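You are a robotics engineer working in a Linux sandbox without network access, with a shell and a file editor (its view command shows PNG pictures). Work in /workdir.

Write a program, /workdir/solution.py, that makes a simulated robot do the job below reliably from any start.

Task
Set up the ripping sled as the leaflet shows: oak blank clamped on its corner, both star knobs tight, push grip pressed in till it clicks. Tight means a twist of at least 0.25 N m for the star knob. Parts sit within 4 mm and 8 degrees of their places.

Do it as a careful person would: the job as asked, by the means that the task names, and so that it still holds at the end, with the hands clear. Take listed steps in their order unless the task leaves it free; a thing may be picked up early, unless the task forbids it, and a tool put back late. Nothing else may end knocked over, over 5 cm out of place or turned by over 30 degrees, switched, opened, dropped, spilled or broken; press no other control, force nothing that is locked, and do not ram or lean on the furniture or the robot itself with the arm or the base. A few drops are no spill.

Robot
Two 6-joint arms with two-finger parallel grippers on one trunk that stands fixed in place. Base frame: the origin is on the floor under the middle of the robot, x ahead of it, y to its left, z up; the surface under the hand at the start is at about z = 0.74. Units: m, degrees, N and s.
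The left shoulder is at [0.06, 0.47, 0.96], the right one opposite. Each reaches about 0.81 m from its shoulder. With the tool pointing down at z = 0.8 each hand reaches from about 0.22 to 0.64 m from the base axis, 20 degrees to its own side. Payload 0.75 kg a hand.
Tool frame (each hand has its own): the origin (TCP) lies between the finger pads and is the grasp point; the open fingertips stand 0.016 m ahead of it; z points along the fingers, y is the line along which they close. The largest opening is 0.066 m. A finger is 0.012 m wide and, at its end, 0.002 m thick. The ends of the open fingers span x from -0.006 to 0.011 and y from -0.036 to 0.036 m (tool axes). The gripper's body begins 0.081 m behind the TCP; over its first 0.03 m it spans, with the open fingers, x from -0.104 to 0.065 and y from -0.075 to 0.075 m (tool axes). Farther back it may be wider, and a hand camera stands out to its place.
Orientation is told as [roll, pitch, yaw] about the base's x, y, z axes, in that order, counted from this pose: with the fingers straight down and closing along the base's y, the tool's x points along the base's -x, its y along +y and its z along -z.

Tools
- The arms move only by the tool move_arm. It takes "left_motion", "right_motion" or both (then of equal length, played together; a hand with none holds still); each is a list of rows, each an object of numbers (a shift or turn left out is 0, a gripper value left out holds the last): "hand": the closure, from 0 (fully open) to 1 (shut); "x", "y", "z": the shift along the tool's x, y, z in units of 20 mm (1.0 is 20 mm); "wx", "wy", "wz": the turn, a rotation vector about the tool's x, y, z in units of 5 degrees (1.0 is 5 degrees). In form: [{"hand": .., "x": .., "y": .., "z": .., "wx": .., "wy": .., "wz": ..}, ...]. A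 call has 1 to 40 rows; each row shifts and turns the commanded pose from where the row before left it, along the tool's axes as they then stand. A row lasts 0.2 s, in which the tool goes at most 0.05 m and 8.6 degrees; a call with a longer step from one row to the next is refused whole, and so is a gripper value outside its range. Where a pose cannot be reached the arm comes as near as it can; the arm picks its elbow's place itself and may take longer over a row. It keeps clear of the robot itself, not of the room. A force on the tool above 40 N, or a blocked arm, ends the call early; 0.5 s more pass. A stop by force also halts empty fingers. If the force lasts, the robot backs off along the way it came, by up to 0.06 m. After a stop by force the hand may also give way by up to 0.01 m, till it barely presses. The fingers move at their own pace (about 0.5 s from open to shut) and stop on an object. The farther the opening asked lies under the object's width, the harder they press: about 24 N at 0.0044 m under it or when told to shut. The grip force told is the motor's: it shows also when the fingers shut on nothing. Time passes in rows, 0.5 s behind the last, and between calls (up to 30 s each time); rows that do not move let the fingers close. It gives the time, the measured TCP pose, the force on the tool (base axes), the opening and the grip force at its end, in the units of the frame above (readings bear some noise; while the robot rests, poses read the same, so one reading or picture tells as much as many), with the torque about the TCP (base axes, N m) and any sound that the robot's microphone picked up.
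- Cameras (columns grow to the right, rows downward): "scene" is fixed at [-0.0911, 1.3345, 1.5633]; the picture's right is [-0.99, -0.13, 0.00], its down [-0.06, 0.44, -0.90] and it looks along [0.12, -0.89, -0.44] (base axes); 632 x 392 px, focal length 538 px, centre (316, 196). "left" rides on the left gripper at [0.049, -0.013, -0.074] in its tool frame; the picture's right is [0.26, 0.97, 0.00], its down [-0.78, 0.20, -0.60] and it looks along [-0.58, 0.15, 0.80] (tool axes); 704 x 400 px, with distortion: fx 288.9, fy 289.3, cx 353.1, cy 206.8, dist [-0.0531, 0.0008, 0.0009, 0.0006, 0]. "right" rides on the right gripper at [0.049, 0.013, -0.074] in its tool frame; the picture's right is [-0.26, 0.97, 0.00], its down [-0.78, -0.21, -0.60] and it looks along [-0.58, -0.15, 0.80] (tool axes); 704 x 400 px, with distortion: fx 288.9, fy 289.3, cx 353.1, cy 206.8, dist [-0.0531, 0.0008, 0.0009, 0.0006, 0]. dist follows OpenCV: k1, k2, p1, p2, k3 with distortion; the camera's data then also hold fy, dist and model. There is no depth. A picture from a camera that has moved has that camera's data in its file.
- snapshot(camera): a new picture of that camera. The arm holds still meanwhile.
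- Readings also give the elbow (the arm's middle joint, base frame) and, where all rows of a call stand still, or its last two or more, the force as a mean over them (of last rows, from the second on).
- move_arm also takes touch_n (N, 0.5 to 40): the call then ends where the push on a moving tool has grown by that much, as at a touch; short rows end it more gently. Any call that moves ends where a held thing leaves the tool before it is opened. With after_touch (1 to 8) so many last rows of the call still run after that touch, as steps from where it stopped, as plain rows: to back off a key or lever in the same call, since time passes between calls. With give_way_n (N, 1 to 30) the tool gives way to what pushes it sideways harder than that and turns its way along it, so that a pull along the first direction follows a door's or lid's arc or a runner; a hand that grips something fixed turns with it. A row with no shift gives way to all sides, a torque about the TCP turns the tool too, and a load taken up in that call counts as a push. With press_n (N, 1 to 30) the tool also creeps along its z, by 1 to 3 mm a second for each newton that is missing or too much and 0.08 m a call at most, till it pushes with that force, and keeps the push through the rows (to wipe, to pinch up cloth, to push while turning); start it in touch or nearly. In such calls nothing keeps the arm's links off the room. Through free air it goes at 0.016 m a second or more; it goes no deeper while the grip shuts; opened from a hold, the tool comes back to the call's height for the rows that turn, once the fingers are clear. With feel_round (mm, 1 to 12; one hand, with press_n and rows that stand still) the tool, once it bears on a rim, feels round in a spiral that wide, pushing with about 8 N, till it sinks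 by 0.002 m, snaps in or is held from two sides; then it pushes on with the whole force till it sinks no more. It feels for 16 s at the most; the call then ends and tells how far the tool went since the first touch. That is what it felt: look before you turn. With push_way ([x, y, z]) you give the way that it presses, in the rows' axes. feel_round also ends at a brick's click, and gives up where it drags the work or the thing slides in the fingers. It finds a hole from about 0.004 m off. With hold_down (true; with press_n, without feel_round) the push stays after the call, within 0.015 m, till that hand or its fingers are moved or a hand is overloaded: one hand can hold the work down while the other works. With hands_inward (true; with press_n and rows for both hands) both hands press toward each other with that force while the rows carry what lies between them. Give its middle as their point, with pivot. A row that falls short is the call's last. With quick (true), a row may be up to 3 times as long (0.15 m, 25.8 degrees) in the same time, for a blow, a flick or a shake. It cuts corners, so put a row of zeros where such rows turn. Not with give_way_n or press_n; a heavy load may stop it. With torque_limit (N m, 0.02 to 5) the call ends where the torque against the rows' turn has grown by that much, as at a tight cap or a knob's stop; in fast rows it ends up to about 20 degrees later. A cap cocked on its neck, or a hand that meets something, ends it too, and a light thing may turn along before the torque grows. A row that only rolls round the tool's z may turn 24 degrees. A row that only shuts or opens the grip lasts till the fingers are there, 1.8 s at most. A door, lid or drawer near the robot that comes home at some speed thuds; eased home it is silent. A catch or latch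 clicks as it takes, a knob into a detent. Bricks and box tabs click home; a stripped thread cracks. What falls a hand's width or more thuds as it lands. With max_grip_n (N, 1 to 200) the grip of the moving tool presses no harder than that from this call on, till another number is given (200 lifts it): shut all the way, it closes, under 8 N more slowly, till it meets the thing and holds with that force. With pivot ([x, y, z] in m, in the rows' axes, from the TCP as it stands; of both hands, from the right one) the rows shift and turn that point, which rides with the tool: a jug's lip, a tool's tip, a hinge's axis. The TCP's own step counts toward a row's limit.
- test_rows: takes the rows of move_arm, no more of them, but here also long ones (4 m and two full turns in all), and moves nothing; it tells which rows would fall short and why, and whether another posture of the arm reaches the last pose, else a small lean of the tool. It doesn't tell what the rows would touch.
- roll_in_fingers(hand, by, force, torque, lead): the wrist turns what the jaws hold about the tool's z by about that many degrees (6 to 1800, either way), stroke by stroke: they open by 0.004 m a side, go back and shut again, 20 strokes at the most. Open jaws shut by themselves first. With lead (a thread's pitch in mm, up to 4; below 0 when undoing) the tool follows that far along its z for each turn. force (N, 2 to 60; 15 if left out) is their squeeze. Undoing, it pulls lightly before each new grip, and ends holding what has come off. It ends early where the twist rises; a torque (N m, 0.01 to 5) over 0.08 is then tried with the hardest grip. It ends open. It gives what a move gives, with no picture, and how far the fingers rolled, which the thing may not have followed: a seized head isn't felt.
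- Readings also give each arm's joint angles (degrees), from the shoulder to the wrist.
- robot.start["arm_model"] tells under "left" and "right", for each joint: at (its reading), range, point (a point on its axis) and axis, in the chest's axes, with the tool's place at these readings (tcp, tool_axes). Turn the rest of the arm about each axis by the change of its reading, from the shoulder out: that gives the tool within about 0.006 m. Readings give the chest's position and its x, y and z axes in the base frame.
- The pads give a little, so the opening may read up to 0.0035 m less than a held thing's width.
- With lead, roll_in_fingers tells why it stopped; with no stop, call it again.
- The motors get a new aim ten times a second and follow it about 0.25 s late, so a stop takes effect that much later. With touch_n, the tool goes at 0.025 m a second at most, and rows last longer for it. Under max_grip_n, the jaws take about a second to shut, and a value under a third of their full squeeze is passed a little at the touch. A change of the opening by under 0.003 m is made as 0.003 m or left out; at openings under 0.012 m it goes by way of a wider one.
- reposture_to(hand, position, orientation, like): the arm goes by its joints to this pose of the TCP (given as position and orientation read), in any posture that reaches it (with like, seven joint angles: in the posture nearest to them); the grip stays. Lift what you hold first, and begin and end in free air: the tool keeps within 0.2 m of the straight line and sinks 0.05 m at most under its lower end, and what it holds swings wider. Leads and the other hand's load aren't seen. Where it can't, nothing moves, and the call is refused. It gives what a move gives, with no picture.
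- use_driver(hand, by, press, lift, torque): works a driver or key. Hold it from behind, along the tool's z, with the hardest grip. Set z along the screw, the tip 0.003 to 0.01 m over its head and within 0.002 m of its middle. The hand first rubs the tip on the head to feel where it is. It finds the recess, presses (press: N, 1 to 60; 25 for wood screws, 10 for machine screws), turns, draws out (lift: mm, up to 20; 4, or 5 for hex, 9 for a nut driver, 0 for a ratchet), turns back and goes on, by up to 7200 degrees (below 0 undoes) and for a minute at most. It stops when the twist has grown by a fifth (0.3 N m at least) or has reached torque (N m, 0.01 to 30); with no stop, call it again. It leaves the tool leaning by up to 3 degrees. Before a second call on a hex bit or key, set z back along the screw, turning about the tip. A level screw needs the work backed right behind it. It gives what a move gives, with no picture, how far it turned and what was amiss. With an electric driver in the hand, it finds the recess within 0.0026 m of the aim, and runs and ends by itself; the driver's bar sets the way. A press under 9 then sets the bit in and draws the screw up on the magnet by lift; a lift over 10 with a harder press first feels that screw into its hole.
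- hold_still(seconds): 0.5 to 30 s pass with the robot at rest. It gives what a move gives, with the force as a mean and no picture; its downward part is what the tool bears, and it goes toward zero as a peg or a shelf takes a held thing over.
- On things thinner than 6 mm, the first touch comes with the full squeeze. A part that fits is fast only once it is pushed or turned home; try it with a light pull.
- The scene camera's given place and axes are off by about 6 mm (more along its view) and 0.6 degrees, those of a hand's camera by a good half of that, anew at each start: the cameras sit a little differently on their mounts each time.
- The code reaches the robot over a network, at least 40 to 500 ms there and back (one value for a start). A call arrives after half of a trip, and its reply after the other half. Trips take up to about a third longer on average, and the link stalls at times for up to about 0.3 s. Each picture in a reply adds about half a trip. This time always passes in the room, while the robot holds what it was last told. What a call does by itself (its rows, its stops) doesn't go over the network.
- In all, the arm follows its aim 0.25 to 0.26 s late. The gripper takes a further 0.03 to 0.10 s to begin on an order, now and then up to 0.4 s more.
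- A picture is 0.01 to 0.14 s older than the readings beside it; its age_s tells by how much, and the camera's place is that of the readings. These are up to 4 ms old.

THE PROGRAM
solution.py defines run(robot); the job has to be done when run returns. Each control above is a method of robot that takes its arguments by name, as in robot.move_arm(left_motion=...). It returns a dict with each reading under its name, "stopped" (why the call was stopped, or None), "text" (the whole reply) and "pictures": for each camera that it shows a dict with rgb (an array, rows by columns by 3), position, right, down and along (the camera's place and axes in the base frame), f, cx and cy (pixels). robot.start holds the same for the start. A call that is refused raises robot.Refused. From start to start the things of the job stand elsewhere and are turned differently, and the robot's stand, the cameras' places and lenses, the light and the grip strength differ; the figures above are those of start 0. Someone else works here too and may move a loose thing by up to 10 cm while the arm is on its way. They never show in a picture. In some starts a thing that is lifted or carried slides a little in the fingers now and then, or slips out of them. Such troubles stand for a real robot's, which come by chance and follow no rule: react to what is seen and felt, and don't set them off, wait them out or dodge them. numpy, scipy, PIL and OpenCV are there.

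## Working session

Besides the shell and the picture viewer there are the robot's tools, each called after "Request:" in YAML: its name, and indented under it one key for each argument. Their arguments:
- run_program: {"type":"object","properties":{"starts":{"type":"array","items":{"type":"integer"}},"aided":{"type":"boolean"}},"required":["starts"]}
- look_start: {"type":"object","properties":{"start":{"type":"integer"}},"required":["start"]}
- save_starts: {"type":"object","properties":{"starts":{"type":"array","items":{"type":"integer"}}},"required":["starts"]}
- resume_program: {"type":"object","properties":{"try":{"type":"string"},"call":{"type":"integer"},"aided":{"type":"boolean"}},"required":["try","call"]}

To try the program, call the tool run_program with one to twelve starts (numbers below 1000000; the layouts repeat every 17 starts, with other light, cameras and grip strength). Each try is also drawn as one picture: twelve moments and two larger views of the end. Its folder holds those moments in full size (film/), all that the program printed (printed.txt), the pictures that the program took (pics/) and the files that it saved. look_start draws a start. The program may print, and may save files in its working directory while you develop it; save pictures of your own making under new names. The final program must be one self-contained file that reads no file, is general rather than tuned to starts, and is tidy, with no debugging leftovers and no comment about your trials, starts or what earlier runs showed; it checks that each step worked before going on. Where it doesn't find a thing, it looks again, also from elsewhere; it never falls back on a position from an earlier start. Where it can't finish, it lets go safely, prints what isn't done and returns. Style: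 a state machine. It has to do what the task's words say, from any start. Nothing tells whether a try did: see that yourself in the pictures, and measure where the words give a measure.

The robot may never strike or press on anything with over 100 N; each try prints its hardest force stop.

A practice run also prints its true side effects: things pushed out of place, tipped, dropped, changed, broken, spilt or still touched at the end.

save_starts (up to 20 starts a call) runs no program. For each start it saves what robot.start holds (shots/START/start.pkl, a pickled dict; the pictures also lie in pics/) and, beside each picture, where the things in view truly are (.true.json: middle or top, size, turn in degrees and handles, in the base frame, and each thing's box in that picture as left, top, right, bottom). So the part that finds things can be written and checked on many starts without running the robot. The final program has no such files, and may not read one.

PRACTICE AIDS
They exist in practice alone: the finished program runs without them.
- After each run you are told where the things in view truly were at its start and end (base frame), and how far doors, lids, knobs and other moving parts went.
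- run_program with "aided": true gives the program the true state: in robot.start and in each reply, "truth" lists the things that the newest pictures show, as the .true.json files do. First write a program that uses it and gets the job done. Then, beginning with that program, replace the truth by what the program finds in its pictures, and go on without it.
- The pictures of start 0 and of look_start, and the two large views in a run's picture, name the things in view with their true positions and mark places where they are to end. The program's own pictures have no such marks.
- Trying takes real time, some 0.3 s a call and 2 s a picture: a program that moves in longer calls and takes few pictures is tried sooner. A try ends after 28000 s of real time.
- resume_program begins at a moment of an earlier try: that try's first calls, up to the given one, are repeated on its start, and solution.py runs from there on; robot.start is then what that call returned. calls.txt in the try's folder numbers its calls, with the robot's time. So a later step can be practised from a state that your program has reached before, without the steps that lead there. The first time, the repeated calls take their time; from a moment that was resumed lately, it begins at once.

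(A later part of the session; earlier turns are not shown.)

```bash
cd /workdir && sed -n 1030,1480p solution.py
```

```text
def gripper_shape():
    """The gripper and its nearly shut fingers, with room to spare."""
    shape = Shape(20 * MM)
    for x, y, z in np.array(GRIPPER_BOXES + [((-25, 28), (-40, 40), (-81, -20)), ((-5, 10), (-18, 18), (-20, 6))]) * MM:
        outline = rectangle(np.ptp(x) + 0.02, np.ptp(y) + 0.02, x.mean(), y.mean())
        shape.cage(outline, z[0] - 0.01, z[1] + 0.01)
        shape.solid(prism_planes(outline, z[0] - 0.01, z[1] + 0.01))
    return shape


GRIPPER = gripper_shape()
BODY_SKIN = np.vstack([skin(spans, 13) for spans in GRIPPER_BOXES]) * MM
BODY_MARGIN = 5 * MM
FINGER_SKIN = finger_skin()
FINGER_TIP = FINGER_SKIN[FINGER_SKIN[:, 2] == 16]
# The front edge of the platform that the arms stand on, with room to spare: its x and z.
PLATFORM = (0.178, 0.85)


def solid_span(planes, x, y):
    """How low and how high a convex solid reaches over these spots; beside it, infinity and minus infinity."""
    room = planes[:, 3] - x[..., None] * planes[:, 0] - y[..., None] * planes[:, 1]
    slope = np.where(np.abs(planes[:, 2]) < 1e-6, 1e-6, planes[:, 2])
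    top = np.where(slope > 0, room / slope, np.inf).min(-1)
    bottom = np.where(slope < 0, room / slope, -np.inf).max(-1)
    return np.where(top > bottom, bottom, np.inf), np.where(top > bottom, top, -np.inf)


class Space:
    """How far any point is from the table and from what stands on it."""

    CELL = 2.5 * MM
    LAYER = 3 * MM
    CORNER = np.array([0.0, -0.8])
    X, Y = np.meshgrid(np.arange(400) * CELL + CORNER[0], np.arange(640) * CELL + CORNER[1], indexing="ij")
    FAR = 0.04

    def __init__(self, table, clutter, bare, bodies, hollow=False):
        self.table = table
        self.heights = np.maximum(clutter, np.float32((self.X < PLATFORM[0]) * (PLATFORM[1] - table)))
        for shape, pose in bodies:
            self.stamp(self.heights, shape, shift(z=-table) @ pose, hollow)
        self.open = cv2.distanceTransform(np.uint8(bare & (self.heights < MM)), cv2.DIST_L2, 3) * self.CELL
        self.levels = np.r_[np.arange(40) * self.LAYER, 0.12 + np.arange(16) * 4 * self.LAYER]
        self.distance = np.empty((len(self.levels),) + self.X.shape, np.float16)
        below = np.zeros(self.X.shape, np.float32)
        for k, level in enumerate(self.levels):
            beside = cv2.distanceTransform((self.heights < level).astype(np.uint8), cv2.DIST_L2, 3) * self.CELL
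            rise = level - self.levels[max(k - 1, 0)]
            below = np.minimum(np.minimum(np.maximum(beside - self.CELL / 2, 0), below + rise), self.FAR)
            self.distance[k] = below

    @classmethod
    def cells(cls, points):
        index = np.rint((points[..., :2] - cls.CORNER) / cls.CELL).astype(np.intp)
        return np.clip(index[..., 0], 0, cls.X.shape[0] - 1), np.clip(index[..., 1], 0, cls.X.shape[1] - 1)

    @classmethod
    def stamp(cls, heights, shape, pose, hollow=False):
        rows, cols = cls.cells(apply(pose, shape.cloud()))
        area = np.s_[max(rows.min() - 8, 0):rows.max() + 9, max(cols.min() - 8, 0):cols.max() + 9]
        for planes, cavities in shape.solids:
            placed = moved_planes(planes, pose)
            placed[:, 3] += 0.6 * MM * (1 - np.abs(placed[:, 2]))
            tops = solid_span(placed, cls.X[area], cls.Y[area])[1]
            for cavity in cavities if hollow else ():
                low, high = solid_span(moved_planes(cavity, pose), cls.X[area], cls.Y[area])
                tops = np.where(high > tops, np.minimum(low, tops), tops)
            heights[area] = np.maximum(heights[area], tops)

    def clear(self, poses, points):
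        """For each pose, the least distance of these points of it from anything; below zero within something."""
        where = np.float32(points) @ np.float32(poses[..., :3, :3]).swapaxes(-1, -2) + np.float32(poses[..., None, :3, 3])
        rows, cols = self.cells(where)
        z = where[..., 2] - self.table
        layer = np.clip(np.searchsorted(self.levels, z) - 1, 0, len(self.levels) - 1)
        over = z - self.heights[rows, cols]
        return np.minimum(self.distance[layer, rows, cols] + self.LAYER / 2, over).min(-1)

    def bears(self, poses, points, levels):
        """For each pose, whether there is ground at its level, or above it, under all of these points of it."""
        where = points @ poses[..., :3, :3].swapaxes(-1, -2) + poses[..., None, :3, 3]
        return self.heights[self.cells(where)].min(-1) + self.table > levels

    def room(self, poses, points):
        """For each pose, how much bare table there is all round under these points of it."""
        return self.open[self.cells(points @ poses[:, :3, :3].swapaxes(1, 2) + poses[:, None, :3, 3])].min(1)

    def gripper(self, poses, width):
        """The fingers' clearance, or what the body's counts for, whose place is less sure."""
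        fingers = self.clear(poses, np.vstack(on_fingers(FINGER_SKIN, width)))
        return np.minimum(fingers, 0.6 * (self.clear(poses, BODY_SKIN) - BODY_MARGIN))


# ---------------------------------------------------------------- finding things

NO_MATCH = Match(np.eye(4), np.zeros((6, 6)), 0.0, 0)


def best(matches):
    return max(matches, key=lambda match: match.merit, default=NO_MATCH)


def surest(matches):
    return sorted(matches, key=lambda match: -match.sureness)


class Thing:
    """A thing on the table, in a hand, or in its seat on the sled."""

    def __init__(self, kind, pose, carrier=None):
        self.kind = kind
        self.place(pose, carrier)

    def place(self, pose, carrier=None, snug=False):
        """It is at this pose, and from now on rides with the carrier, if any; a snug one can't move on it."""
        self.carrier, self.local, self.snug = carrier, inv(carrier.pose()) @ pose if carrier else pose, snug

    @property
    def pose(self):
        return self.carrier.pose() @ self.local if self.carrier else self.local

    @property
    def middle(self):
        return apply(self.pose, self.kind.middle)


def bodies(things, but=None):
    return [(thing.kind.shape, thing.pose) for thing in things if thing is not but]


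def likeness(view, tint):
    """How much each pixel has this tint; no tint at all stands for black. Glare makes a strong tint paler."""
    colour, way, full = view.colour(), np.float32(unit(tint)), norm(tint)
    strength = np.clip(colour[..., :2] @ way, 0.75 * full if full > 0.5 else full, full)
    off = np.linalg.norm(colour[..., :2] - strength[..., None] * way, axis=2) / (0.045 + 0.14 * strength)
    return np.exp(-0.5 * off ** 2) * (1 if any(tint) else np.clip(-colour[..., 2] / 0.25 - 0.4, 0, 1))


def from_above(sight, image, height):
    """The image laid on a level plane, cell by cell; zero where it doesn't reach."""
    x, y = Space.X[::4, ::4], Space.Y[::4, ::4]
    seen = apply(inv(sight.camera), np.stack([x, y, np.full(x.shape, height)], -1))
    covered = (seen[..., 2] > 0.55 * np.hypot(seen[..., 0], seen[..., 1])) & (np.linalg.norm(seen, axis=2) < 0.62)
    at = np.dstack([sight.view.pixels(seen), covered]).astype(np.float32)
    at = cv2.warpAffine(at, np.array([[4.0, 0, 0], [0, 4, 0]]), Space.X.shape[::-1])
    return cv2.remap(image, np.where(at[..., 2:] > 0.999, at[..., :2], np.float32(-9)), None, cv2.INTER_NEAREST)


def colour_seeds(kind, way, sights, floor, taken, count):
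    """The places on the table where the pictures show the most of this kind's colour within its footprint."""
    middle, level = apply(way, kind.middle), floor + np.median(apply(way, kind.cloud)[:, 2])
    total = sum(from_above(sight, np.float32(np.dstack([likeness(sight.view, kind.tint) * sight.view.free,
                                                        sight.view.free])), level) for sight in sights)
    plan = total[..., 0] / (total[..., 1] + 0.4 + len(sights) / 12) * ~taken
    footprint = (apply(way, kind.cloud) - middle)[:, :2]
    half = int(kind.radius / Space.CELL) + 6
    yaws, responses = np.arange(0, 180, 6 if kind.radius > 0.045 else 30) * DEG, []
    for yaw in yaws:
        inside = np.zeros((2 * half + 1,) * 2, np.float32)
        corners = np.rint((footprint @ rot_z(yaw)[:2, :2].T)[:, ::-1] / Space.CELL + half).astype(np.int32)
        cv2.fillConvexPoly(inside, cv2.convexHull(corners), 1)
        around = cv2.dilate(inside, np.ones((9, 9))) - inside
        responses.append(cv2.filter2D(plan, -1, inside / inside.sum() - 0.7 * around / around.sum()))
    best, seeds = np.max(responses, 0), []
    while len(seeds) < count and best.max() > 0.12:
        cell = np.unravel_index(best.argmax(), best.shape)
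        spot = (Space.X[cell], Space.Y[cell], floor)
        seeds.append(frame(rot_z(yaws[np.argmax([response[cell] for response in responses])]), spot))
        best[np.hypot(Space.X - spot[0], Space.Y - spot[1]) < max(0.025, kind.radius / 2)] = 0
    return seeds


def nearest(sights, kind, spot, count):
    """The sights that show the most of a thing at this spot from nearest by."""
    ring = spot + np.c_[polygon(0.7 * kind.radius), np.full(12, 0.01)]
    worth = []
    for sight in sights:
        seen = apply(inv(sight.camera), ring)
        worth.append((sight.view.shows(sight.view.pixels(seen)) & (seen[:, 2] > 0.03)).mean() / norm(seen.mean(0)))
    return [sights[k] for k in np.argsort(worth)[::-1][:count] if worth[k] > 1.1]


def resting(kind, pose, across, turn, rise, lean):
    """How far a resting thing may be from a pose, in its own axes; millimetres and degrees."""
    change = adjoint(inv(pose) @ shift(*apply(pose, kind.middle)))
    return change @ spread(across, across, rise, lean, lean, turn) @ change.T


def squared(kind, pose, table):
    """The nearest pose in which a thing rests squarely on the table, the rail or the sled; None if it is far from any."""
    way = kind.rests[kind.lying(pose)]
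    ups = (way @ kind.alike)[:, 2, :3] @ pose[:3, :3].T
    up, middle = ups[ups[:, 2].argmax()], apply(pose, kind.middle)
    heights = table + apply(way, kind.middle)[2] + mm(0, 12, 21)
    height = heights[np.abs(heights - middle[2]).argmin()]
    if up[2] < math.cos(9 * DEG) or abs(height - middle[2]) > 4.5 * MM:
        return None
    return frame(rot(np.cross(up, UP)) @ pose[:3, :3], [*middle[:2], height]) @ shift(*-kind.middle)


def lay_over(kind, pose, cov, sights, others, widths=(4, 2.5, 1.5, 1, 0.8)):
    return fit([(sight.view, sight.camera, others) for sight in sights], kind.shape, pose, cov, widths)


def search(kind, way, seed, reach, sights, others, keep=2):
    """Looks for a thing that lies this way within reach of the seed, and gives its best matches."""
    sights = nearest(sights, kind, seed[:3, 3], 3)
    if not sights:
        return []
    if kind.radius > 0.045:
        yaws = [a + half for a in range(-8, 9, 4) for half in (0, 180)[:3 - kind.turns]]
    else:
        upright = abs(way[2, 2]) > 0.99
        yaws = [0] if upright and kind.round else np.arange(0, 360 / (kind.turns if upright else 1), 12)
    steps = np.arange(-reach, reach + MM, 3 * MM)
    shifts = np.array([shift(x, y) for x in steps for y in steps])
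    poses, scores = [], []
    for yaw in yaws:
        pose = seed @ frame(rot_z(yaw * DEG)) @ shift(*-apply(way, kind.middle)[:2]) @ way
        poses.append(shifts @ pose)
        scores.append(sum(scan(sight.view, kind.shape, inv(sight.camera) @ pose, inv(pose) @ poses[-1],
                               5 if norm(sight.camera[:3, 3] - seed[:3, 3]) > 0.22 else 9, 80) for sight in sights))
    return [lay_over(kind, pose, resting(kind, pose, 4, 6, *((3, 7) if kind.leans else (1, 0.3))), sights, others)
            for pose in peaks(np.concatenate(scores), np.concatenate(poses), keep, 9 * MM)]


def roam(sight, shape, pose, cov, others, reach=42):
    """Looks for the sled within so many millimetres, and some degrees, of a pose."""
    steps, heights = np.linspace(-reach, reach, 15), (-20, 0, 20) if cov[2, 2] > (3 * MM) ** 2 else (0,)
    motions = np.array([frame(rot_z(a * DEG), mm(x, y, z))
                        for a in range(-12, 13, 3) for x in steps for y in steps for z in heights])
    scores = scan(sight.view, shape, inv(sight.camera) @ pose, motions, 13)
    return best(fit([(sight.view, sight.camera, others)], shape, pose, cov, (8, 5, 3, 2, 1.2, 0.8, 0.8), pose @ motion)
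                for motion in peaks(scores, motions, 4, reach / 5 * MM))


def find_sled(sight, shape, table, cov):
    """The best match for the sled anywhere in a picture."""
    seeds = colour_seeds(SLED, SLED.rests[0], [sight], table, np.zeros(Space.X.shape, bool), 2)
    return best(roam(sight, shape, seed @ frame(rot_z(turn)) @ SLED.rests[0], cov, []) for seed in seeds for turn in circle(2))


def tinted(kind, pose, sights):
    """How much of this kind's colour the pictures show at a pose."""
    inner = apply(pose, 0.6 * kind.cloud[::5] + 0.4 * kind.middle)
    values = []
    for sight in nearest(sights, kind, apply(pose, kind.middle), 4):
        row, col, shown = sight.view.cell(sight.view.pixels(apply(inv(sight.camera), inner)))
        values += list(likeness(sight.view, kind.tint)[row[shown], col[shown]])
    return np.mean(values) if values else 0.0


def footprints(things, table, margin=0.0):
    heights = np.zeros(Space.X.shape, np.float32)
    for shape, pose in bodies(things):
        Space.stamp(heights, shape, shift(z=-table) @ pose)
    return cv2.distanceTransform(np.uint8(heights < MM), cv2.DIST_L2, 3) * Space.CELL <= margin


def is_same(kind, pose, thing):
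    """Whether what seems to be a thing of this kind at this pose is just this known one; heights are the least sure."""
    return thing.kind is kind and norm((apply(pose, kind.middle) - thing.middle) / [1, 1, 2 if kind is WASHER else 1]) < 0.014


def apart(kind, pose, thing):
    """Whether a thing of this kind at this pose is clear of another one's inside."""
    inner = apply(inv(thing.pose) @ pose, 0.5 * (kind.cloud[::4] + kind.middle))
    within = np.any([(inner @ planes[:, :3].T < planes[:, 3]).all(1) for planes, _ in thing.kind.shape.solids], 0)
    return within.mean() < 0.15 and not is_same(kind, pose, thing)


def is_new(kind, match, sights, known):
    """Whether there is room for a thing of this kind at a match, and its colour; a close match needs less of that."""
    least = np.interp(match.sureness, (0.5, 0.7), (0.4, 0.15))
    return (all(apart(kind, match.pose, thing) for thing in known)
            and (not any(kind.tint) or tinted(kind, match.pose, sights) > least))


def seeds_for(kind, sights, table, known, count):
    """Where to look for so many things of a kind as they are laid out: each a way to lie, a spot and the reach round it."""
    if kind is WASHER:
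        return [(way, thing.pose @ shift(x, 0, 12 * MM - 1.4 * way[2, 3]), 24 * MM)
                for way in kind.rests for thing in known if thing.kind is RAIL for x in mm(-24, 24)]
    way, taken, spares = kind.rests[0], footprints(known, table), 4 if kind.radius > 0.07 else 11
    return [(way, seed, 12 * MM) for seed in colour_seeds(kind, way, sights, table, taken, count + spares)]


def find(kind, seeds, sights, known, count):
    """Up to so many things of this kind near the seeds that are not among the known ones."""
    others, found = bodies(known), []
    matches = [match for way, seed, reach in seeds for match in search(kind, way, seed, reach, sights, others)]
    for match in surest(matches):
        if len(found) < count and match.sureness > 0.43 and is_new(kind, match, sights, known + found):
            found.append(Thing(kind, match.pose))
    return found


def lies(kind):
    """The turns in which a thing can lie on level ground, at small steps."""
    step, turns = min(12 * DEG, 7 * MM / kind.radius), []
    for way in kind.rests[:1 if kind is WASHER else None]:
        alike = kind.turns if abs(way[2, 2]) > 0.99 else 1
        turns += [rot_z(yaw) @ way[:3, :3] for yaw in np.arange(0, (360 / alike - 4) * DEG, step)]
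    return turns


def tumbles(kind):
    """Turns of all sorts; a washer that is seen on edge can't be told from any other edge."""
    turns = Rotation.random(500 if kind.round else 3000, random_state=0).as_matrix()
    return turns[np.abs(turns[:, 2, 2]) > 0.5] if kind is WASHER else turns


def fallen(kind, turns, spot, reach, sights, ground, propped):
    """The scores and the poses of the best guesses for a thing that lies on the ground within reach of a spot.

    A propped thing has to lie where the ground is uneven.
    """
    steps, marks, poses = np.arange(-reach, reach + MM, 4 * MM), [0.0], [np.eye(4)]
    spots = np.array([(spot[0] + x, spot[1] + y, ground.table) for x in steps for y in steps])
    sights = nearest(sights, kind, np.r_[spot[:2], ground.table], 3)
    tints = [cv2.blur(likeness(sight.view, kind.tint), (5, 5)) for sight in sights if any(kind.tint)]
    backs = [inv(sight.camera) for sight in sights]
    for turn in turns if sights else ():
        cloud = (kind.cloud[::len(kind.cloud) // 50] - kind.middle) @ turn.T
        under = ground.heights[Space.cells(spots[:, None] + cloud)]
        middles = spots + np.outer((under - cloud[:, 2]).max(1), UP)
        if propped:
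            middles = middles[np.ptp(ground.heights[Space.cells(spots[:, None] + 1.25 * cloud)], axis=1) > 2 * MM]
        if tints:
            cells = [sight.view.cell(sight.view.pixels(apply(back, middles))) for sight, back in zip(sights, backs)]
            shares = [(tint[row, col] - 0.22) * shown for tint, (row, col, shown) in zip(tints, cells)]
            middles = middles[sum(shares) > 0]
        if len(middles):
            pose = frame(turn, middles.mean(0)) @ shift(*-kind.middle)
            motions = np.tile(np.eye(4), (len(middles), 1, 1))
            motions[:, :3, 3] = (middles - middles.mean(0)) @ turn
            scores = np.mean([scan(sight.view, kind.shape, back @ pose, motions, 5 if norm(apply(back, spot)) > 0.22 else 9, 60)
                              for sight, back in zip(sights, backs)], 0)
            chosen = np.argsort(-scores)[:1 + 60 // len(turns)]
            marks, poses = marks + list(scores[chosen]), poses + list(pose @ motions[chosen])
    return np.array(marks), np.array(poses)


def misfit(kind, pose, ground, known):
    """How far a thing at this pose would sink into the table or a known thing, or float over them."""
    points = apply(pose, kind.cloud[::3])
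    sunk = [np.sort(thing.kind.shape.depth(apply(inv(thing.pose), points)))[-4] for thing in known]
    heights = points[:, 2] - ground.table
    return max(sunk + [-heights.min(), (heights - ground.heights[Space.cells(points)]).min()])


def likeliest(kind, poses, lean, sights, ground, known):
    """The matches, surest first, that these guesses lead to; the thing may lean by so many degrees."""
    others, matches = bodies(known), []
    for pose in poses:
        near = nearest(sights, kind, apply(pose, kind.middle), 4)
        match = lay_over(kind, pose, resting(kind, pose, 4, 8, 3, lean), near, others, (6, 4, 2.5, 1.5, 1, 0.8))
        match.bonus = 0.1 * (tinted(kind, match.pose, near) - 0.5) - 30 * max(misfit(kind, match.pose, ground, known) - 3 * MM, 0)
        on_edge = kind is WASHER and abs(match.pose[2, 2]) < math.cos(62 * DEG)
        if not on_edge and is_new(kind, match, sights, known):
            matches.append(match)
    return surest(matches)


def pick_out(kind, spot, reach, sights, ground, known):
    """The best match for a thing that lies within reach of a spot in any way at all."""
    matches, middle = [NO_MATCH], shift(*kind.middle)
    for turns, propped, count in ((lies(kind), False, 12), (tumbles(kind), True, 40)):
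        if matches[0].sureness < 0.6:
            guesses = peaks(*fallen(kind, turns, spot, reach, sights, ground, propped), count, 8 * MM)
            matches = surest(matches + likeliest(kind, guesses, 10 if propped else 5, sights, ground, known))
    for steps in np.random.default_rng(0).normal(0, np.r_[mm(2.5, 2.5, 2.5), [6 * DEG] * 3], (3, 8, 6)):
        if 0.25 < matches[0].sureness < 0.6:
            guesses = [matches[0].pose @ middle @ nudge(step) @ inv(middle) for step in steps]
            matches = surest(matches + likeliest(kind, guesses, 10, sights, ground, known))
    return matches[0]


def silhouettes(sight, things):
    """The pixels that these things cover, with a margin."""
    covered = np.zeros(sight.view.free.shape, np.uint8)
    for thing in things:
        seen = apply(inv(sight.camera) @ thing.pose, thing.kind.cloud[::3])
        seen = seen[seen[:, 2] > 0.5 * np.hypot(seen[:, 0], seen[:, 1])]
        if len(seen):
            cv2.fillConvexPoly(covered, cv2.convexHull(np.rint(sight.view.pixels(seen)).astype(np.int32)), 1)
    return cv2.dilate(covered, np.ones((11, 11))) > 0


def carve(sights, table, things):
    """How high things that aren't known reach over each cell, and which cells were seen to be bare table."""
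    votes = []
    for sight in sights:
        view = sight.view
        edged = cv2.GaussianBlur(cv2.dilate(view.edges()[0], cv2.getStructuringElement(cv2.MORPH_CROSS, (3, 3))), (0, 0), 1)
        marked = (np.linalg.norm(view.colour()[..., :2], axis=2) > 0.1) | (edged > 0.63)
        telling = (cv2.erode(view.free, np.ones((5, 5))) > 0) & ~silhouettes(sight, things)
        votes.append(np.uint8(np.dstack([marked & telling, ~marked & telling])))
    heights, standing, bare = np.zeros(Space.X.shape, np.float32), True, None
    for height in np.r_[2:40:6, 40:260:15] * MM:
        marks, clears = np.moveaxis(sum(from_above(sight, vote, table + height) for sight, vote in zip(sights, votes)), 2, 0)
        standing = standing & (marks >= 2) & (marks >= 3.0 * clears)
        heights[standing] = height * 1.25 + MM
        bare = (clears >= 2) & (clears >= 3.0 * marks) if bare is None else bare
    return cv2.dilate(cv2.erode(heights, np.ones((2, 2))), np.ones((3, 3))), bare


# ---------------------------------------------------------------- grasps and plans

SLACK = 8 * MM
PITCH = 1.25 * MM
GAZE = unit([-0.55, 0, 1])
CORNERS = np.vstack([skin(spans, 1000) for spans in GRIPPER_BOXES]) * MM


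class Seat:
    """A part's place on the sled, the part in it, if any, and whether all is done there.

    depth: how far down the part goes into it; ease: the height at which the hand lets go; sweep: through how many
    of the part's equal turns the hand has to turn it after that.
    """

    def __init__(self, kind, x, y, z, depth, ease=2, sweep=0, roll=0):
        self.kind, self.depth, self.ease, self.sweep = kind, depth * MM, ease * MM, sweep
        self.pose = frame(rot_y(roll * DEG), mm(x, y, z))
        self.thing, self.done, self.misses, self.turned, self.stroke, self.tight = None, False, 0, 0.0, None, False

    @property
    def height(self):
        """How far a knob still has to be screwed down."""
        return self.ease - PITCH * self.turned / (2 * math.pi)


class Hold:
    """A grasp of one arm: the tool's pose in the part's frame, the part's width there, and the cost so far.

    shallow: the fingertips are set on what the part lies on before they shut.
    """

    def __init__(self, arm, kind, grasp, width, cost):
        self.arm, self.kind, self.grasp, self.width, self.cost = arm, kind, grasp, width, cost
        self.shut, self.least = grasp, width
        self.shallow = kind is WASHER and self.overhang(grasp) < -MM
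        self.widest = np.abs(apply(inv(grasp), kind.cloud)[:, 1]).max() < width / 2 + 2 * MM or kind is BAR

    @staticmethod
    def overhang(grasp):
        """How much lower than the part's foot the fingertips reach."""
```

```bash
cd /workdir && sed -n 1480,1880p solution.py
```

```text
        """How much lower than the part's foot the fingertips reach."""
        return -apply(grasp, FINGER_TIP * MM)[:, 2].min()

    def way_out(self, tools):
        """The way that the open hand leaves the part: straight up where the part lets it, else along the fingers."""
        return np.where(self.widest & (np.abs(tools[..., 2:3, 1]) < 0.3), UP, -tools[..., :3, 2])


def span(points):
    """The least opening at which the fingers keep clear of points in the tool's frame; infinite if the palm doesn't."""
    x, y, z = points.T / MM
    x0, x1, flare = (np.interp(-z, -FINGER_SECTIONS[:, 0], column) for column in FINGER_SECTIONS[:, 1:4].T)
    return 2 * MM * (np.abs(y) - flare)[(z < 16) & (x > x0) & (x < x1)].max(initial=0) if z.min() > -60 else np.inf


def edge_grasps(tilt):
    """Further grasps of a washer at one tilt: nearer to the pads' edges, and by their lower corners alone."""
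    R, corner = rot_y(tilt) @ DOWN, np.clip(tilt / (30 * DEG), -0.8, 0.8) * -4.85 * MM
    origins = [(UP * MM - R @ (PAD + mm(aside, 0, short)), demerit)
               for aside, short, demerit in ((0, 1, 1.5), (0, 2, 4), (-3, 0, 2), (3, 0, 2), (-5.5, 0, 8), (5.5, 0, 8))]
    origins.append(((-R[0] @ [TIP_X + corner, 0, TIP], 0, (1.6 - (FINGER_TIP @ R[2]).min()) * MM), 4 + (tilt / (8 * DEG)) ** 2))
    return [(frame(R, origin), 24 * MM, demerit) for origin, demerit in origins]


@functools.lru_cache(None)
def grasps(kind):
    """The grasps all round each of the kind's pinches, with their widths and demerits."""
    found = [grasp for tilt in range(-60, 61, 6) for grasp in edge_grasps(tilt * DEG)] if kind is WASHER else []
    points = kind.shape.cloud(32)
    for point, axis, width, demerit in kind.pinches:
        across = {"x": rot_z(90 * DEG), "y": np.eye(3), "z": rot_x(90 * DEG)}[axis]
        for flip, angle in itertools.product(circle(2), circle(60)):
            R = across @ rot_y(angle) @ DOWN @ rot_z(flip)
            grasp = frame(R, mm(*point) - R @ PAD)
            cloud = apply(inv(grasp), points)
            if (0 < span(cloud) <= (width + 1.6) * MM
                    and all(np.abs(kind.alike @ grasp - other).max((1, 2)).min() > 5e-4 for other, _, _ in found)):
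                found.append((grasp, width * MM, demerit))
    return found


def poise(hold, table, tools):
    """How awkward the tool's tilt is at these poses; infinite where it is too flat, or meets the table or the platform."""
    tips = np.vstack(on_fingers(FINGER_TIP, hold.width + SLACK))
    ahead, high = (tools[:, k, :3] @ CORNERS.T + tools[:, k, 3:] for k in (0, 2))
    low = np.minimum((tools[:, 2, :3] @ tips.T).min(1) + tools[:, 2, 3], high.min(1) - BODY_MARGIN)
    fine = (tools[:, 2, 2] < -0.42) & (low > table + 0.8 * MM) & ((ahead > PLATFORM[0]) | (high > PLATFORM[1])).all(1)
    tilt = np.arccos(-tools[:, 2, 2].clip(-1, 1))
    return np.where(fine, (tilt / (32 * DEG)) ** 2 + np.maximum(0.8 + tools[:, 2, :3] @ GAZE, 0), np.inf)


def strain(hold, space, tools, rise, rough=False):
    """How awkward it is to take up or set down a part with the tool at these poses; infinite where it won't do.

    The part goes straight up or down by rise. A rough reckoning doesn't heed what stands on the table.
    """
    flat = tools.reshape(-1, 4, 4)
    cost, poised = np.full(len(flat), np.inf), poise(hold, space.table, flat)
    at = np.flatnonzero(poised < np.inf)
    if not len(at):
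        return cost.reshape(tools.shape[:-2])
    ways = np.repeat(flat[at][None], 3, 0)
    ways[1, :, :3, 3] += 0.035 * hold.way_out(flat[at])
    ways[2, :, 2, 3] += rise
    q, spare = hold.arm.joints(ways)
    spare, room = spare.min(0), hold.arm.room(q).min(0)
    ok = (spare > 5 * MM) & (room > 10 * DEG) & (np.ptp(q, axis=0).max(-1) < 1)
    at, ways = at[ok], ways[:, ok]
    cost[at] = poised[at] + 4 * np.maximum(1 - spare[ok] / 0.025, 0) ** 2 + 3 * np.maximum(1 - room[ok] / (28 * DEG), 0) ** 2
    if len(at) and not rough:
        steps = [ways[0] + share * (ways[k] - ways[0]) for k, share in ((0, 0), (1, 0.3), (1, 0.7), (2, 0.3), (2, 1))]
        clear = space.gripper(np.array(steps), hold.width + SLACK).min(0)
        between = space.clear(ways[0], np.vstack(on_fingers(FINGER_SKIN[FINGER_SKIN[:, 2] < 0], max(hold.least - SLACK, 0))))
        cost[at] += np.where((clear > 0.7 * MM) & (between > 0), 5 * np.maximum(1 - clear / (7 * MM), 0) ** 2, np.inf)
    return cost.reshape(tools.shape[:-2])


def throughout(costs, count):
    """For each entry along the last axis, the worst of it and the next so many, going round."""
    return np.max([np.roll(costs, -k, -1) for k in range(count + 1)], 0)


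class Plan:
    """A part, its hold, the pose at which to let go of it, the seat there if any, and the cost of the whole way."""

    def __init__(self, thing=None, hold=None, target=None, seat=None, cost=np.inf):
        self.thing, self.hold, self.target, self.seat, self.cost = thing, hold, target, seat, cost


def cheapest(plans):
    return min(plans, key=lambda plan: plan.cost, default=Plan())


class Planner:
    """Plans a part's way to a seat: at once if one hand can do it, else by a stop on the way."""

    LIFT = 0.045

    def __init__(self, arms, space, sled, thing, toll=0):
        self.arms, self.space, self.sled, self.thing, self.kind, self.toll = arms, space, sled, thing, thing.kind, toll

    def reach(self, hold, poses, seat=None, rough=False):
        """For each pose of the part: the hold's cost with the strain there, and the best of the equal turns."""
        turns = self.kind.as_good[::-1]
        tools = poses[:, None] @ turns @ hold.shut
        costs = strain(hold, self.space, tools, seat.depth - seat.ease + 0.02 if seat else self.LIFT, rough)
        if self.kind is WASHER and not seat and self.thing.carrier not in self.arms:
            costs[~self.frees(hold, tools, poses[:, None, 2, 3])] = np.inf
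        if self.kind is WASHER and seat:
            costs += max(hold.overhang(hold.shut) / MM - 5, 0) ** 2
        costs = throughout(costs, seat.sweep if seat else 0)
        return hold.cost + costs.min(1), turns[costs.argmin(1)]

    def frees(self, hold, tools, levels):
        """Whether the fingers get a washer at these levels off what it lies on: set on that, or else without catching it."""
        if hold.shallow:
            tips = on_fingers(FINGER_TIP, hold.width + 1.5 * SLACK)
            return self.space.bears(tools, tips[0], levels - 3 * MM) | self.space.bears(tools, tips[1], levels - 3 * MM)
        return self.space.clear(tools, np.vstack(on_fingers(FINGER_TIP, hold.width - SLACK / 2))) > 0

    def over(self, seat):
        return shift(z=seat.ease) @ self.sled @ seat.pose

    def holds(self, seat=None, shunned=()):
        """All ways to take the part where it is, or to hold it in a seat; those like one that failed cost more."""
        pose, found = self.over(seat) if seat else self.thing.pose, []
        for arm in self.arms:
            for grasp, width, demerit in grasps(self.kind):
                (cost,), (turn,) = self.reach(Hold(arm, self.kind, grasp, width, demerit), pose[None], seat)
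                if cost < np.inf:
                    found.append(Hold(arm, self.kind, turn @ grasp, width, cost))
        if not found and not seat:
            found = self.skewed()
        for hold, failed in itertools.product(found, shunned):
            hold.cost += 2.0 * (norm(gap(pose @ hold.grasp, failed) / [1, 1, 1, 30, 30, 30]) < 0.012)
        return sorted(found, key=lambda hold: hold.cost)

    def skewed(self):
        """Ways to take a part that is hard to reach: short of its middle, or askew so that the fingers turn it as they shut."""
        pose, options = self.thing.pose, []
        swept = np.vstack([apply(shift(z=-z) @ pose, self.kind.cloud[::2]) for z in mm(0, 6, 12, 24)])
        yaws, leans, backs, rises = np.array(list(itertools.product(
            np.radians(range(-48, 49, 8)), np.radians([-9, 0, 9]), mm(0, 5, 10, 14), mm(0, 3.5)))).T
        turns = np.array([frame(rot_z(yaw) @ rot_x(lean)) for yaw, lean in zip(yaws, leans)])
        for grasp, width, demerit in grasps(self.kind):
            tools, costs = pose @ self.kind.alike @ grasp, demerit + 6 * abs(yaws) + 12 * abs(leans) + 400 * (backs + rises)
            for tool in tools[(tools[:, 2, 2] < -0.5) & (np.abs(tools[:, 2, 1]) < 0.13)]:
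                pad = frame(rot_z(heading(tool[:3, 1]) - 90 * DEG), apply(tool, PAD))
                shut = np.repeat(tool[None], len(backs), 0)
                shut[:, :3, 3] -= backs[:, None] * tool[:3, 2] * [1, 1, 0] - rises[:, None] * UP
                askew = pad @ turns @ inv(pad) @ shut
                for arm in self.arms:
                    rough = costs + strain(Hold(arm, self.kind, grasp, width, 0), self.space, askew, self.LIFT, True)
                    options += [(rough[k], costs[k], arm, askew[k], shut[k], width) for k in np.flatnonzero(rough < np.inf)]
        found = []
        for _, cost, arm, askew, shut, width in sorted(options, key=lambda option: option[0])[:3000]:
            wide = max(span(apply(inv(askew), swept)), width) if len(found) < 24 else np.inf
            if wide < OPEN - SLACK and span(apply(shift(z=2 * MM) @ inv(shut) @ pose, self.kind.cloud)) > 0.8 * width:
                hold = Hold(arm, self.kind, inv(pose) @ askew, wide, cost)
                hold.widest, hold.shut, hold.least = True, inv(pose) @ shut, width
                hold.cost += strain(hold, self.space, askew, self.LIFT)
                found += [hold] if hold.cost < np.inf else []
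        return found

    def direct(self, holds, seat):
        best = Plan()
        for hold in holds:
            if hold.cost < best.cost:
                (cost,), (turn,) = self.reach(hold, self.over(seat)[None], seat)
                if cost < best.cost:
                    best = Plan(self.thing, hold, self.sled @ seat.pose @ turn, seat, cost)
        return best

    def stops(self, way):
        """The poses in which the part could be set down this way on free spots of the table, and their demerits."""
        cells = tuple(np.argwhere(self.space.open[::10, ::10] > 0.016).T * 10)
        spots = np.array([shift(x, y, self.space.table) for x, y in zip(Space.X[cells], Space.Y[cells])]).reshape(-1, 1, 4, 4)
        upright = abs(way[2, 2]) > 0.99
        yaws = [0] if upright and len(self.kind.as_good) >= 24 else circle(24)[:24 // (self.kind.turns if upright else 1)]
        turned = np.array([frame(rot_z(yaw)) @ shift(*-apply(way, self.kind.middle)[:2]) @ way for yaw in yaws])
        poses = (spots @ turned).reshape(-1, 4, 4)
        room = self.space.room(poses, self.kind.cloud[::9])
        return poses[room > 10 * MM], 3 * np.maximum(1 - room[room > 10 * MM] / 0.035, 0)

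    def fitness(self, hold, way):
        """A hold's cost together with its least awkwardness when the part lies this way."""
        poses = shift(x=0.5, z=self.space.table) @ way @ self.kind.as_good
        return hold.cost + poise(hold, self.space.table, poses @ hold.shut).min()

    def fittest(self, holds, way):
        """The holds that best suit the part when it lies this way."""
        costs = np.array([self.fitness(hold, way) for hold in holds])
        return [holds[k] for k in np.argsort(costs)[:24] if costs[k] < np.inf]

    def righting(self):
        """The holds with which the part could go on to a further stop, in its usual rest."""
        holds = [Hold(arm, self.kind, *grasp) for arm in self.arms for grasp in grasps(self.kind)]
        for hold in holds:
            hold.cost = 14 + self.fitness(hold, self.kind.rests[0])
        return holds

    def detour(self, poses, number):
        """A guess at what is left to do from poses of this rest that no hand can take the part to its seat from."""
        return 25 + 20 * number + 40 * np.max([np.linalg.norm(poses[..., :3, 3] - arm.shoulder, axis=-1) for arm in self.arms], 0)

    def by_stop(self, holds, ends, number):
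        """The best way by a stop in one of the part's rests; failing that, a stop that eases the way."""
        way, pose = self.kind.rests[number], self.thing.pose
        holds, ends, (poses, demerits) = self.fittest(holds, way), self.fittest(ends, way), self.stops(way)
        if not holds or not len(poses):
            return Plan()
        ends += self.fittest(self.righting(), way) if number else []
        demerits += 2 + 2 * number + (4 if self.kind in (POST, WASHER) else 0)
        detour = self.detour(poses, number)
        if self.thing.carrier not in self.arms:
            detour[detour > self.detour(pose, self.kind.lying(pose)) - 2] = np.inf

        def costs(chosen, rough):
            down = [self.reach(hold, poses[chosen], rough=rough) for hold in holds]
            onward = [self.reach(hold, poses[chosen], rough=rough)[0] for hold in ends]
            return np.array([cost for cost, _ in down]) + np.min(onward + [detour[chosen]], 0) + demerits[chosen], down

        order, best = np.argsort(costs(np.arange(len(poses)), True)[0].min(0)), Plan()
        for chosen in (order[:30], order[30:200:5], order[200:2000:50]):
            if len(chosen) and best.cost > 15:
                total, down = costs(chosen, False)
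                h, k = np.unravel_index(total.argmin(), total.shape)
                best = cheapest([best, Plan(self.thing, holds[h], poses[chosen[k]] @ down[h][1][k], None, total[h, k])])
        return best

    def indirect(self, holds, seat):
        """The best way by a stop on the table."""
        ends, best = self.holds(seat), Plan()
        for number in range(1 if self.kind is WASHER else len(self.kind.rests)):
            if best.cost > 4 + 2 * number:
                best = cheapest([best, self.by_stop(holds, ends, number)])
        return best

    def way(self, holds, seat):
        """The best way; one by a stop has to be better by the toll."""
        plan = self.direct(holds, seat)
        other = Plan() if plan.cost < 7 + self.toll else self.indirect(holds, seat)
        return other if other.cost + self.toll < plan.cost else plan

    def stroke(self, seat):
        """The hold with which to start the best clockwise stroke round a knob in its seat, and the stroke's angle."""
        pose, turns = self.sled @ seat.pose, np.array([frame(rot_z(-a)) for a in circle(36)])
        strokes = []
        for arm in self.arms:
            for grasp, width, _ in grasps(self.kind):
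                costs = strain(Hold(arm, self.kind, grasp, width, 0), self.space, pose @ turns @ grasp, 0.02)
                for count in (4, 6, 9, 12, 15, 18, 24):
                    worst = throughout(costs, count) + 40 / count
                    strokes.append((Hold(arm, self.kind, turns[worst.argmin()] @ grasp, width, worst.min()), count * 10 * DEG))
        return min(strokes, key=lambda stroke: stroke[0].cost)


class Foreman:
    """Settles which part is moved next, and where to."""

    def __init__(self, rig, steps):
        self.rig, self.steps = rig, steps
        self.shunned, self.prospects, self.stops = [], {}, collections.Counter()

    def seats(self, kind):
        return next(step for step in self.steps if step[0].kind is kind)

    def loose(self, kind):
        seated = [seat.thing for step in self.steps for seat in step]
        return [thing for thing in self.rig.things if thing.kind is kind and thing not in seated]

    def astray(self, thing):
        """Whether a loose part lies on the sled."""
        return (np.abs(apply(inv(self.rig.sled.pose), thing.middle)[:2]) < mm(65, 150)).all()

    def planner(self, thing, gone=(), ghosts=()):
        """A planner for a thing, as if some things were gone and some seats were filled."""
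        sled = self.rig.sled.pose
        space = self.rig.chart([thing, *gone], [(seat.kind.shape, sled @ seat.pose) for seat in ghosts])
        return Planner(self.rig.arms, space, sled, thing, 2 * self.stops[thing.kind])

    def before(self, step):
        return [seat for earlier in self.steps[:self.steps.index(step)] for seat in earlier if not seat.thing]

    def next_move(self, seats):
        """The plan to follow next, given the seats whose turn it is; None if there is none."""
        due = self.loose(seats[0].kind)
        return (self.rescue() or self.unblock([thing for thing in due if not self.planner(thing, due).holds()])
                or self.deliver(seats) or self.unblock(due))

    def rescue(self):
        """A plan to move a later part now, or what is in its way, if the parts before it would put it out of reach."""
        for step in self.steps:
            ghosts = self.before(step)
            for thing in self.loose(step[0].kind) if ghosts else ():
                fresh = thing not in self.prospects
                if fresh:
                    gone = [other for seat in ghosts for other in self.loose(seat.kind)]
                    holds = self.planner(thing, gone, ghosts + step[:2 * len(step) - 2]).holds()
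                    self.prospects[thing] = holds[0].cost if holds and not self.astray(thing) else np.inf
                prospect, plan = self.prospects[thing], Plan()
                holds = self.planner(thing).holds(shunned=self.shunned) if prospect > 8 else []
                if holds and holds[0].cost < max(prospect - 3, 2 * prospect - 13):
                    planner = self.planner(thing, ghosts=ghosts)
                    plan = cheapest(planner.indirect(holds, seat) for seat in step)
                elif fresh and prospect == np.inf:
                    plan = self.unblock([thing]) or plan
                if plan.cost < 20 + prospect:
                    del self.prospects[thing]
                    self.prospects.pop(plan.thing, None)
                    return plan
        return None

    def deliver(self, seats):
        """The plan that best gets a loose part on its way to one of these seats, with an eye to its twin."""
        plans = {}
        for thing in self.loose(seats[0].kind):
            planner = self.planner(thing)
            holds = planner.holds(shunned=self.shunned)
            plans.update({(thing, seat): (planner, holds, planner.direct(holds, seat)) for seat in seats})

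        def cost(pair):
            rest = sum(min(plans[other][2].cost, 12) for other in plans if not set(other) & set(pair))
            far = norm(pair[0].middle - apply(self.rig.sled.pose, pair[1].pose[:3, 3]))
            return min(plans[pair][2].cost, 12) + 0.99 * rest + 0.01 * far - 24 * self.astray(pair[0])

        for thing, seat in sorted(plans, key=cost):
            planner, holds, _ = plans[thing, seat]
            plan = planner.way(holds, seat)
            if plan.hold:
                return plan
        return None

    def removable(self, thing):
        """The seated parts that can come off again, in the leaflet's order backwards; of two, the nearer to a thing first."""
        side = apply(inv(self.rig.sled.pose), thing.middle)[1]
        filled = [seat for step in self.steps[::-1] for seat in (step if side > 0 else step[::-1]) if seat.thing]
        return [seat.thing for seat in itertools.takewhile(lambda seat: seat.kind is not GRIP, filled)
                if all(seat.pose[1, 3] * other.pose[1, 3] < 0 for other in filled if other.kind is KNOB)]

    def unblock(self, things):
        """A plan to move another part that keeps the hands from one of these: a loose one, or else one that is seated."""
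        for thing in [thing for thing in things if not self.planner(thing).holds()]:
            loose = [other for step in self.steps for other in self.loose(step[0].kind) if other is not thing]
            nearest = sorted(loose, key=lambda other: norm(other.middle - thing.middle))[:5]
            for gone in [[other] for other in nearest] + list(itertools.accumulate([part] for part in self.removable(thing))):
                holds, other = self.planner(thing, gone).holds(), gone[0]
                if holds:
                    hand = [(box_shape(200, 200, 3), shift(*(thing.pose @ holds[0].grasp)[:2, 3], self.rig.table))]
                    planner = Planner(self.rig.arms, self.rig.chart([other], hand), self.rig.sled.pose, other)
                    plan = planner.indirect(self.planner(other).holds(shunned=self.shunned), self.seats(other.kind)[0])
                    if plan.hold:
                        self.vacate(other)
                        return plan
        return None

    def vacate(self, thing):
        """Counts a part as loose again."""
        for seat in self.seats(thing.kind):
            if seat.thing is thing:
                seat.thing, seat.done, seat.tight = None, False, False


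# ---------------------------------------------------------------- the robot at the table

TABLE = 0.74
LOOK = unit([0, -0.42, 1])
# Views for the left arm: the spot from a middle, the camera's distance, and the tool's swing, tilt and roll.
SLED_VIEWS = [(0, 0, 0.3, 0, 0, 0), (0, 0, 0.24, 30, 15, -60), (0, 0, 0.24, -30, 15, 60), (0, 0, 0.22, 0, 35, 0),
              (0, 0, 0.27, 0, 10, 100)]
TABLE_VIEWS = [(-0.18, 0.04, 0.32, 0, 0, -45), (-0.22, 0.2, 0.32, 0, -20, -20), (-0.17, 0.33, 0.32, 0, -10, 10),
               (0, 0.3, 0.32, 0, 0, 60), (0.02, 0.36, 0.32, 0, 25, 0), (0.18, 0.36, 0.32, 0, 15, 0),
               (0.18, 0.2, 0.32, 30, 15, -30), (0.17, 0, 0.32, 0, 20, -30)]
CLOSE_VIEWS = [(0, 0, 0.18, 0, 15, -60), (0, 0, 0.18, 0, 15, 50)]
NEAR_VIEWS = [(0, 0, 0.3, 0, 0, -70), (0, 0, 0.27, 0, 10, 0), (0, 0, 0.3, 0, 0, 70)]


class Lost(Trouble):
    """A thing that isn't where it was thought to be."""

    def __init__(self, thing):
        super().__init__(f"the {thing.kind.name} isn't where it was")
        self.thing = thing


def upright(turn):
    """The tool's turn with its tilt taken out."""
    axis = np.cross(turn[:, 2], -UP)
    return rot(unit(axis) * math.atan2(norm(axis), -turn[2, 2])) @ turn


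class Rig:
    """Both arms and what they know of the table: how they get about, and how they look at things."""

    def __init__(self, robot):
        self.link = Link(robot)
        self.arms = self.link.arms
        self.table, self.gauge, self.sled, self.things, self.missing = TABLE, None, None, [], []
        self.clutter = np.full(Space.X.shape, 0.18, np.float32)
        self.bare = np.zeros(Space.X.shape, bool)
        self.remap()
```

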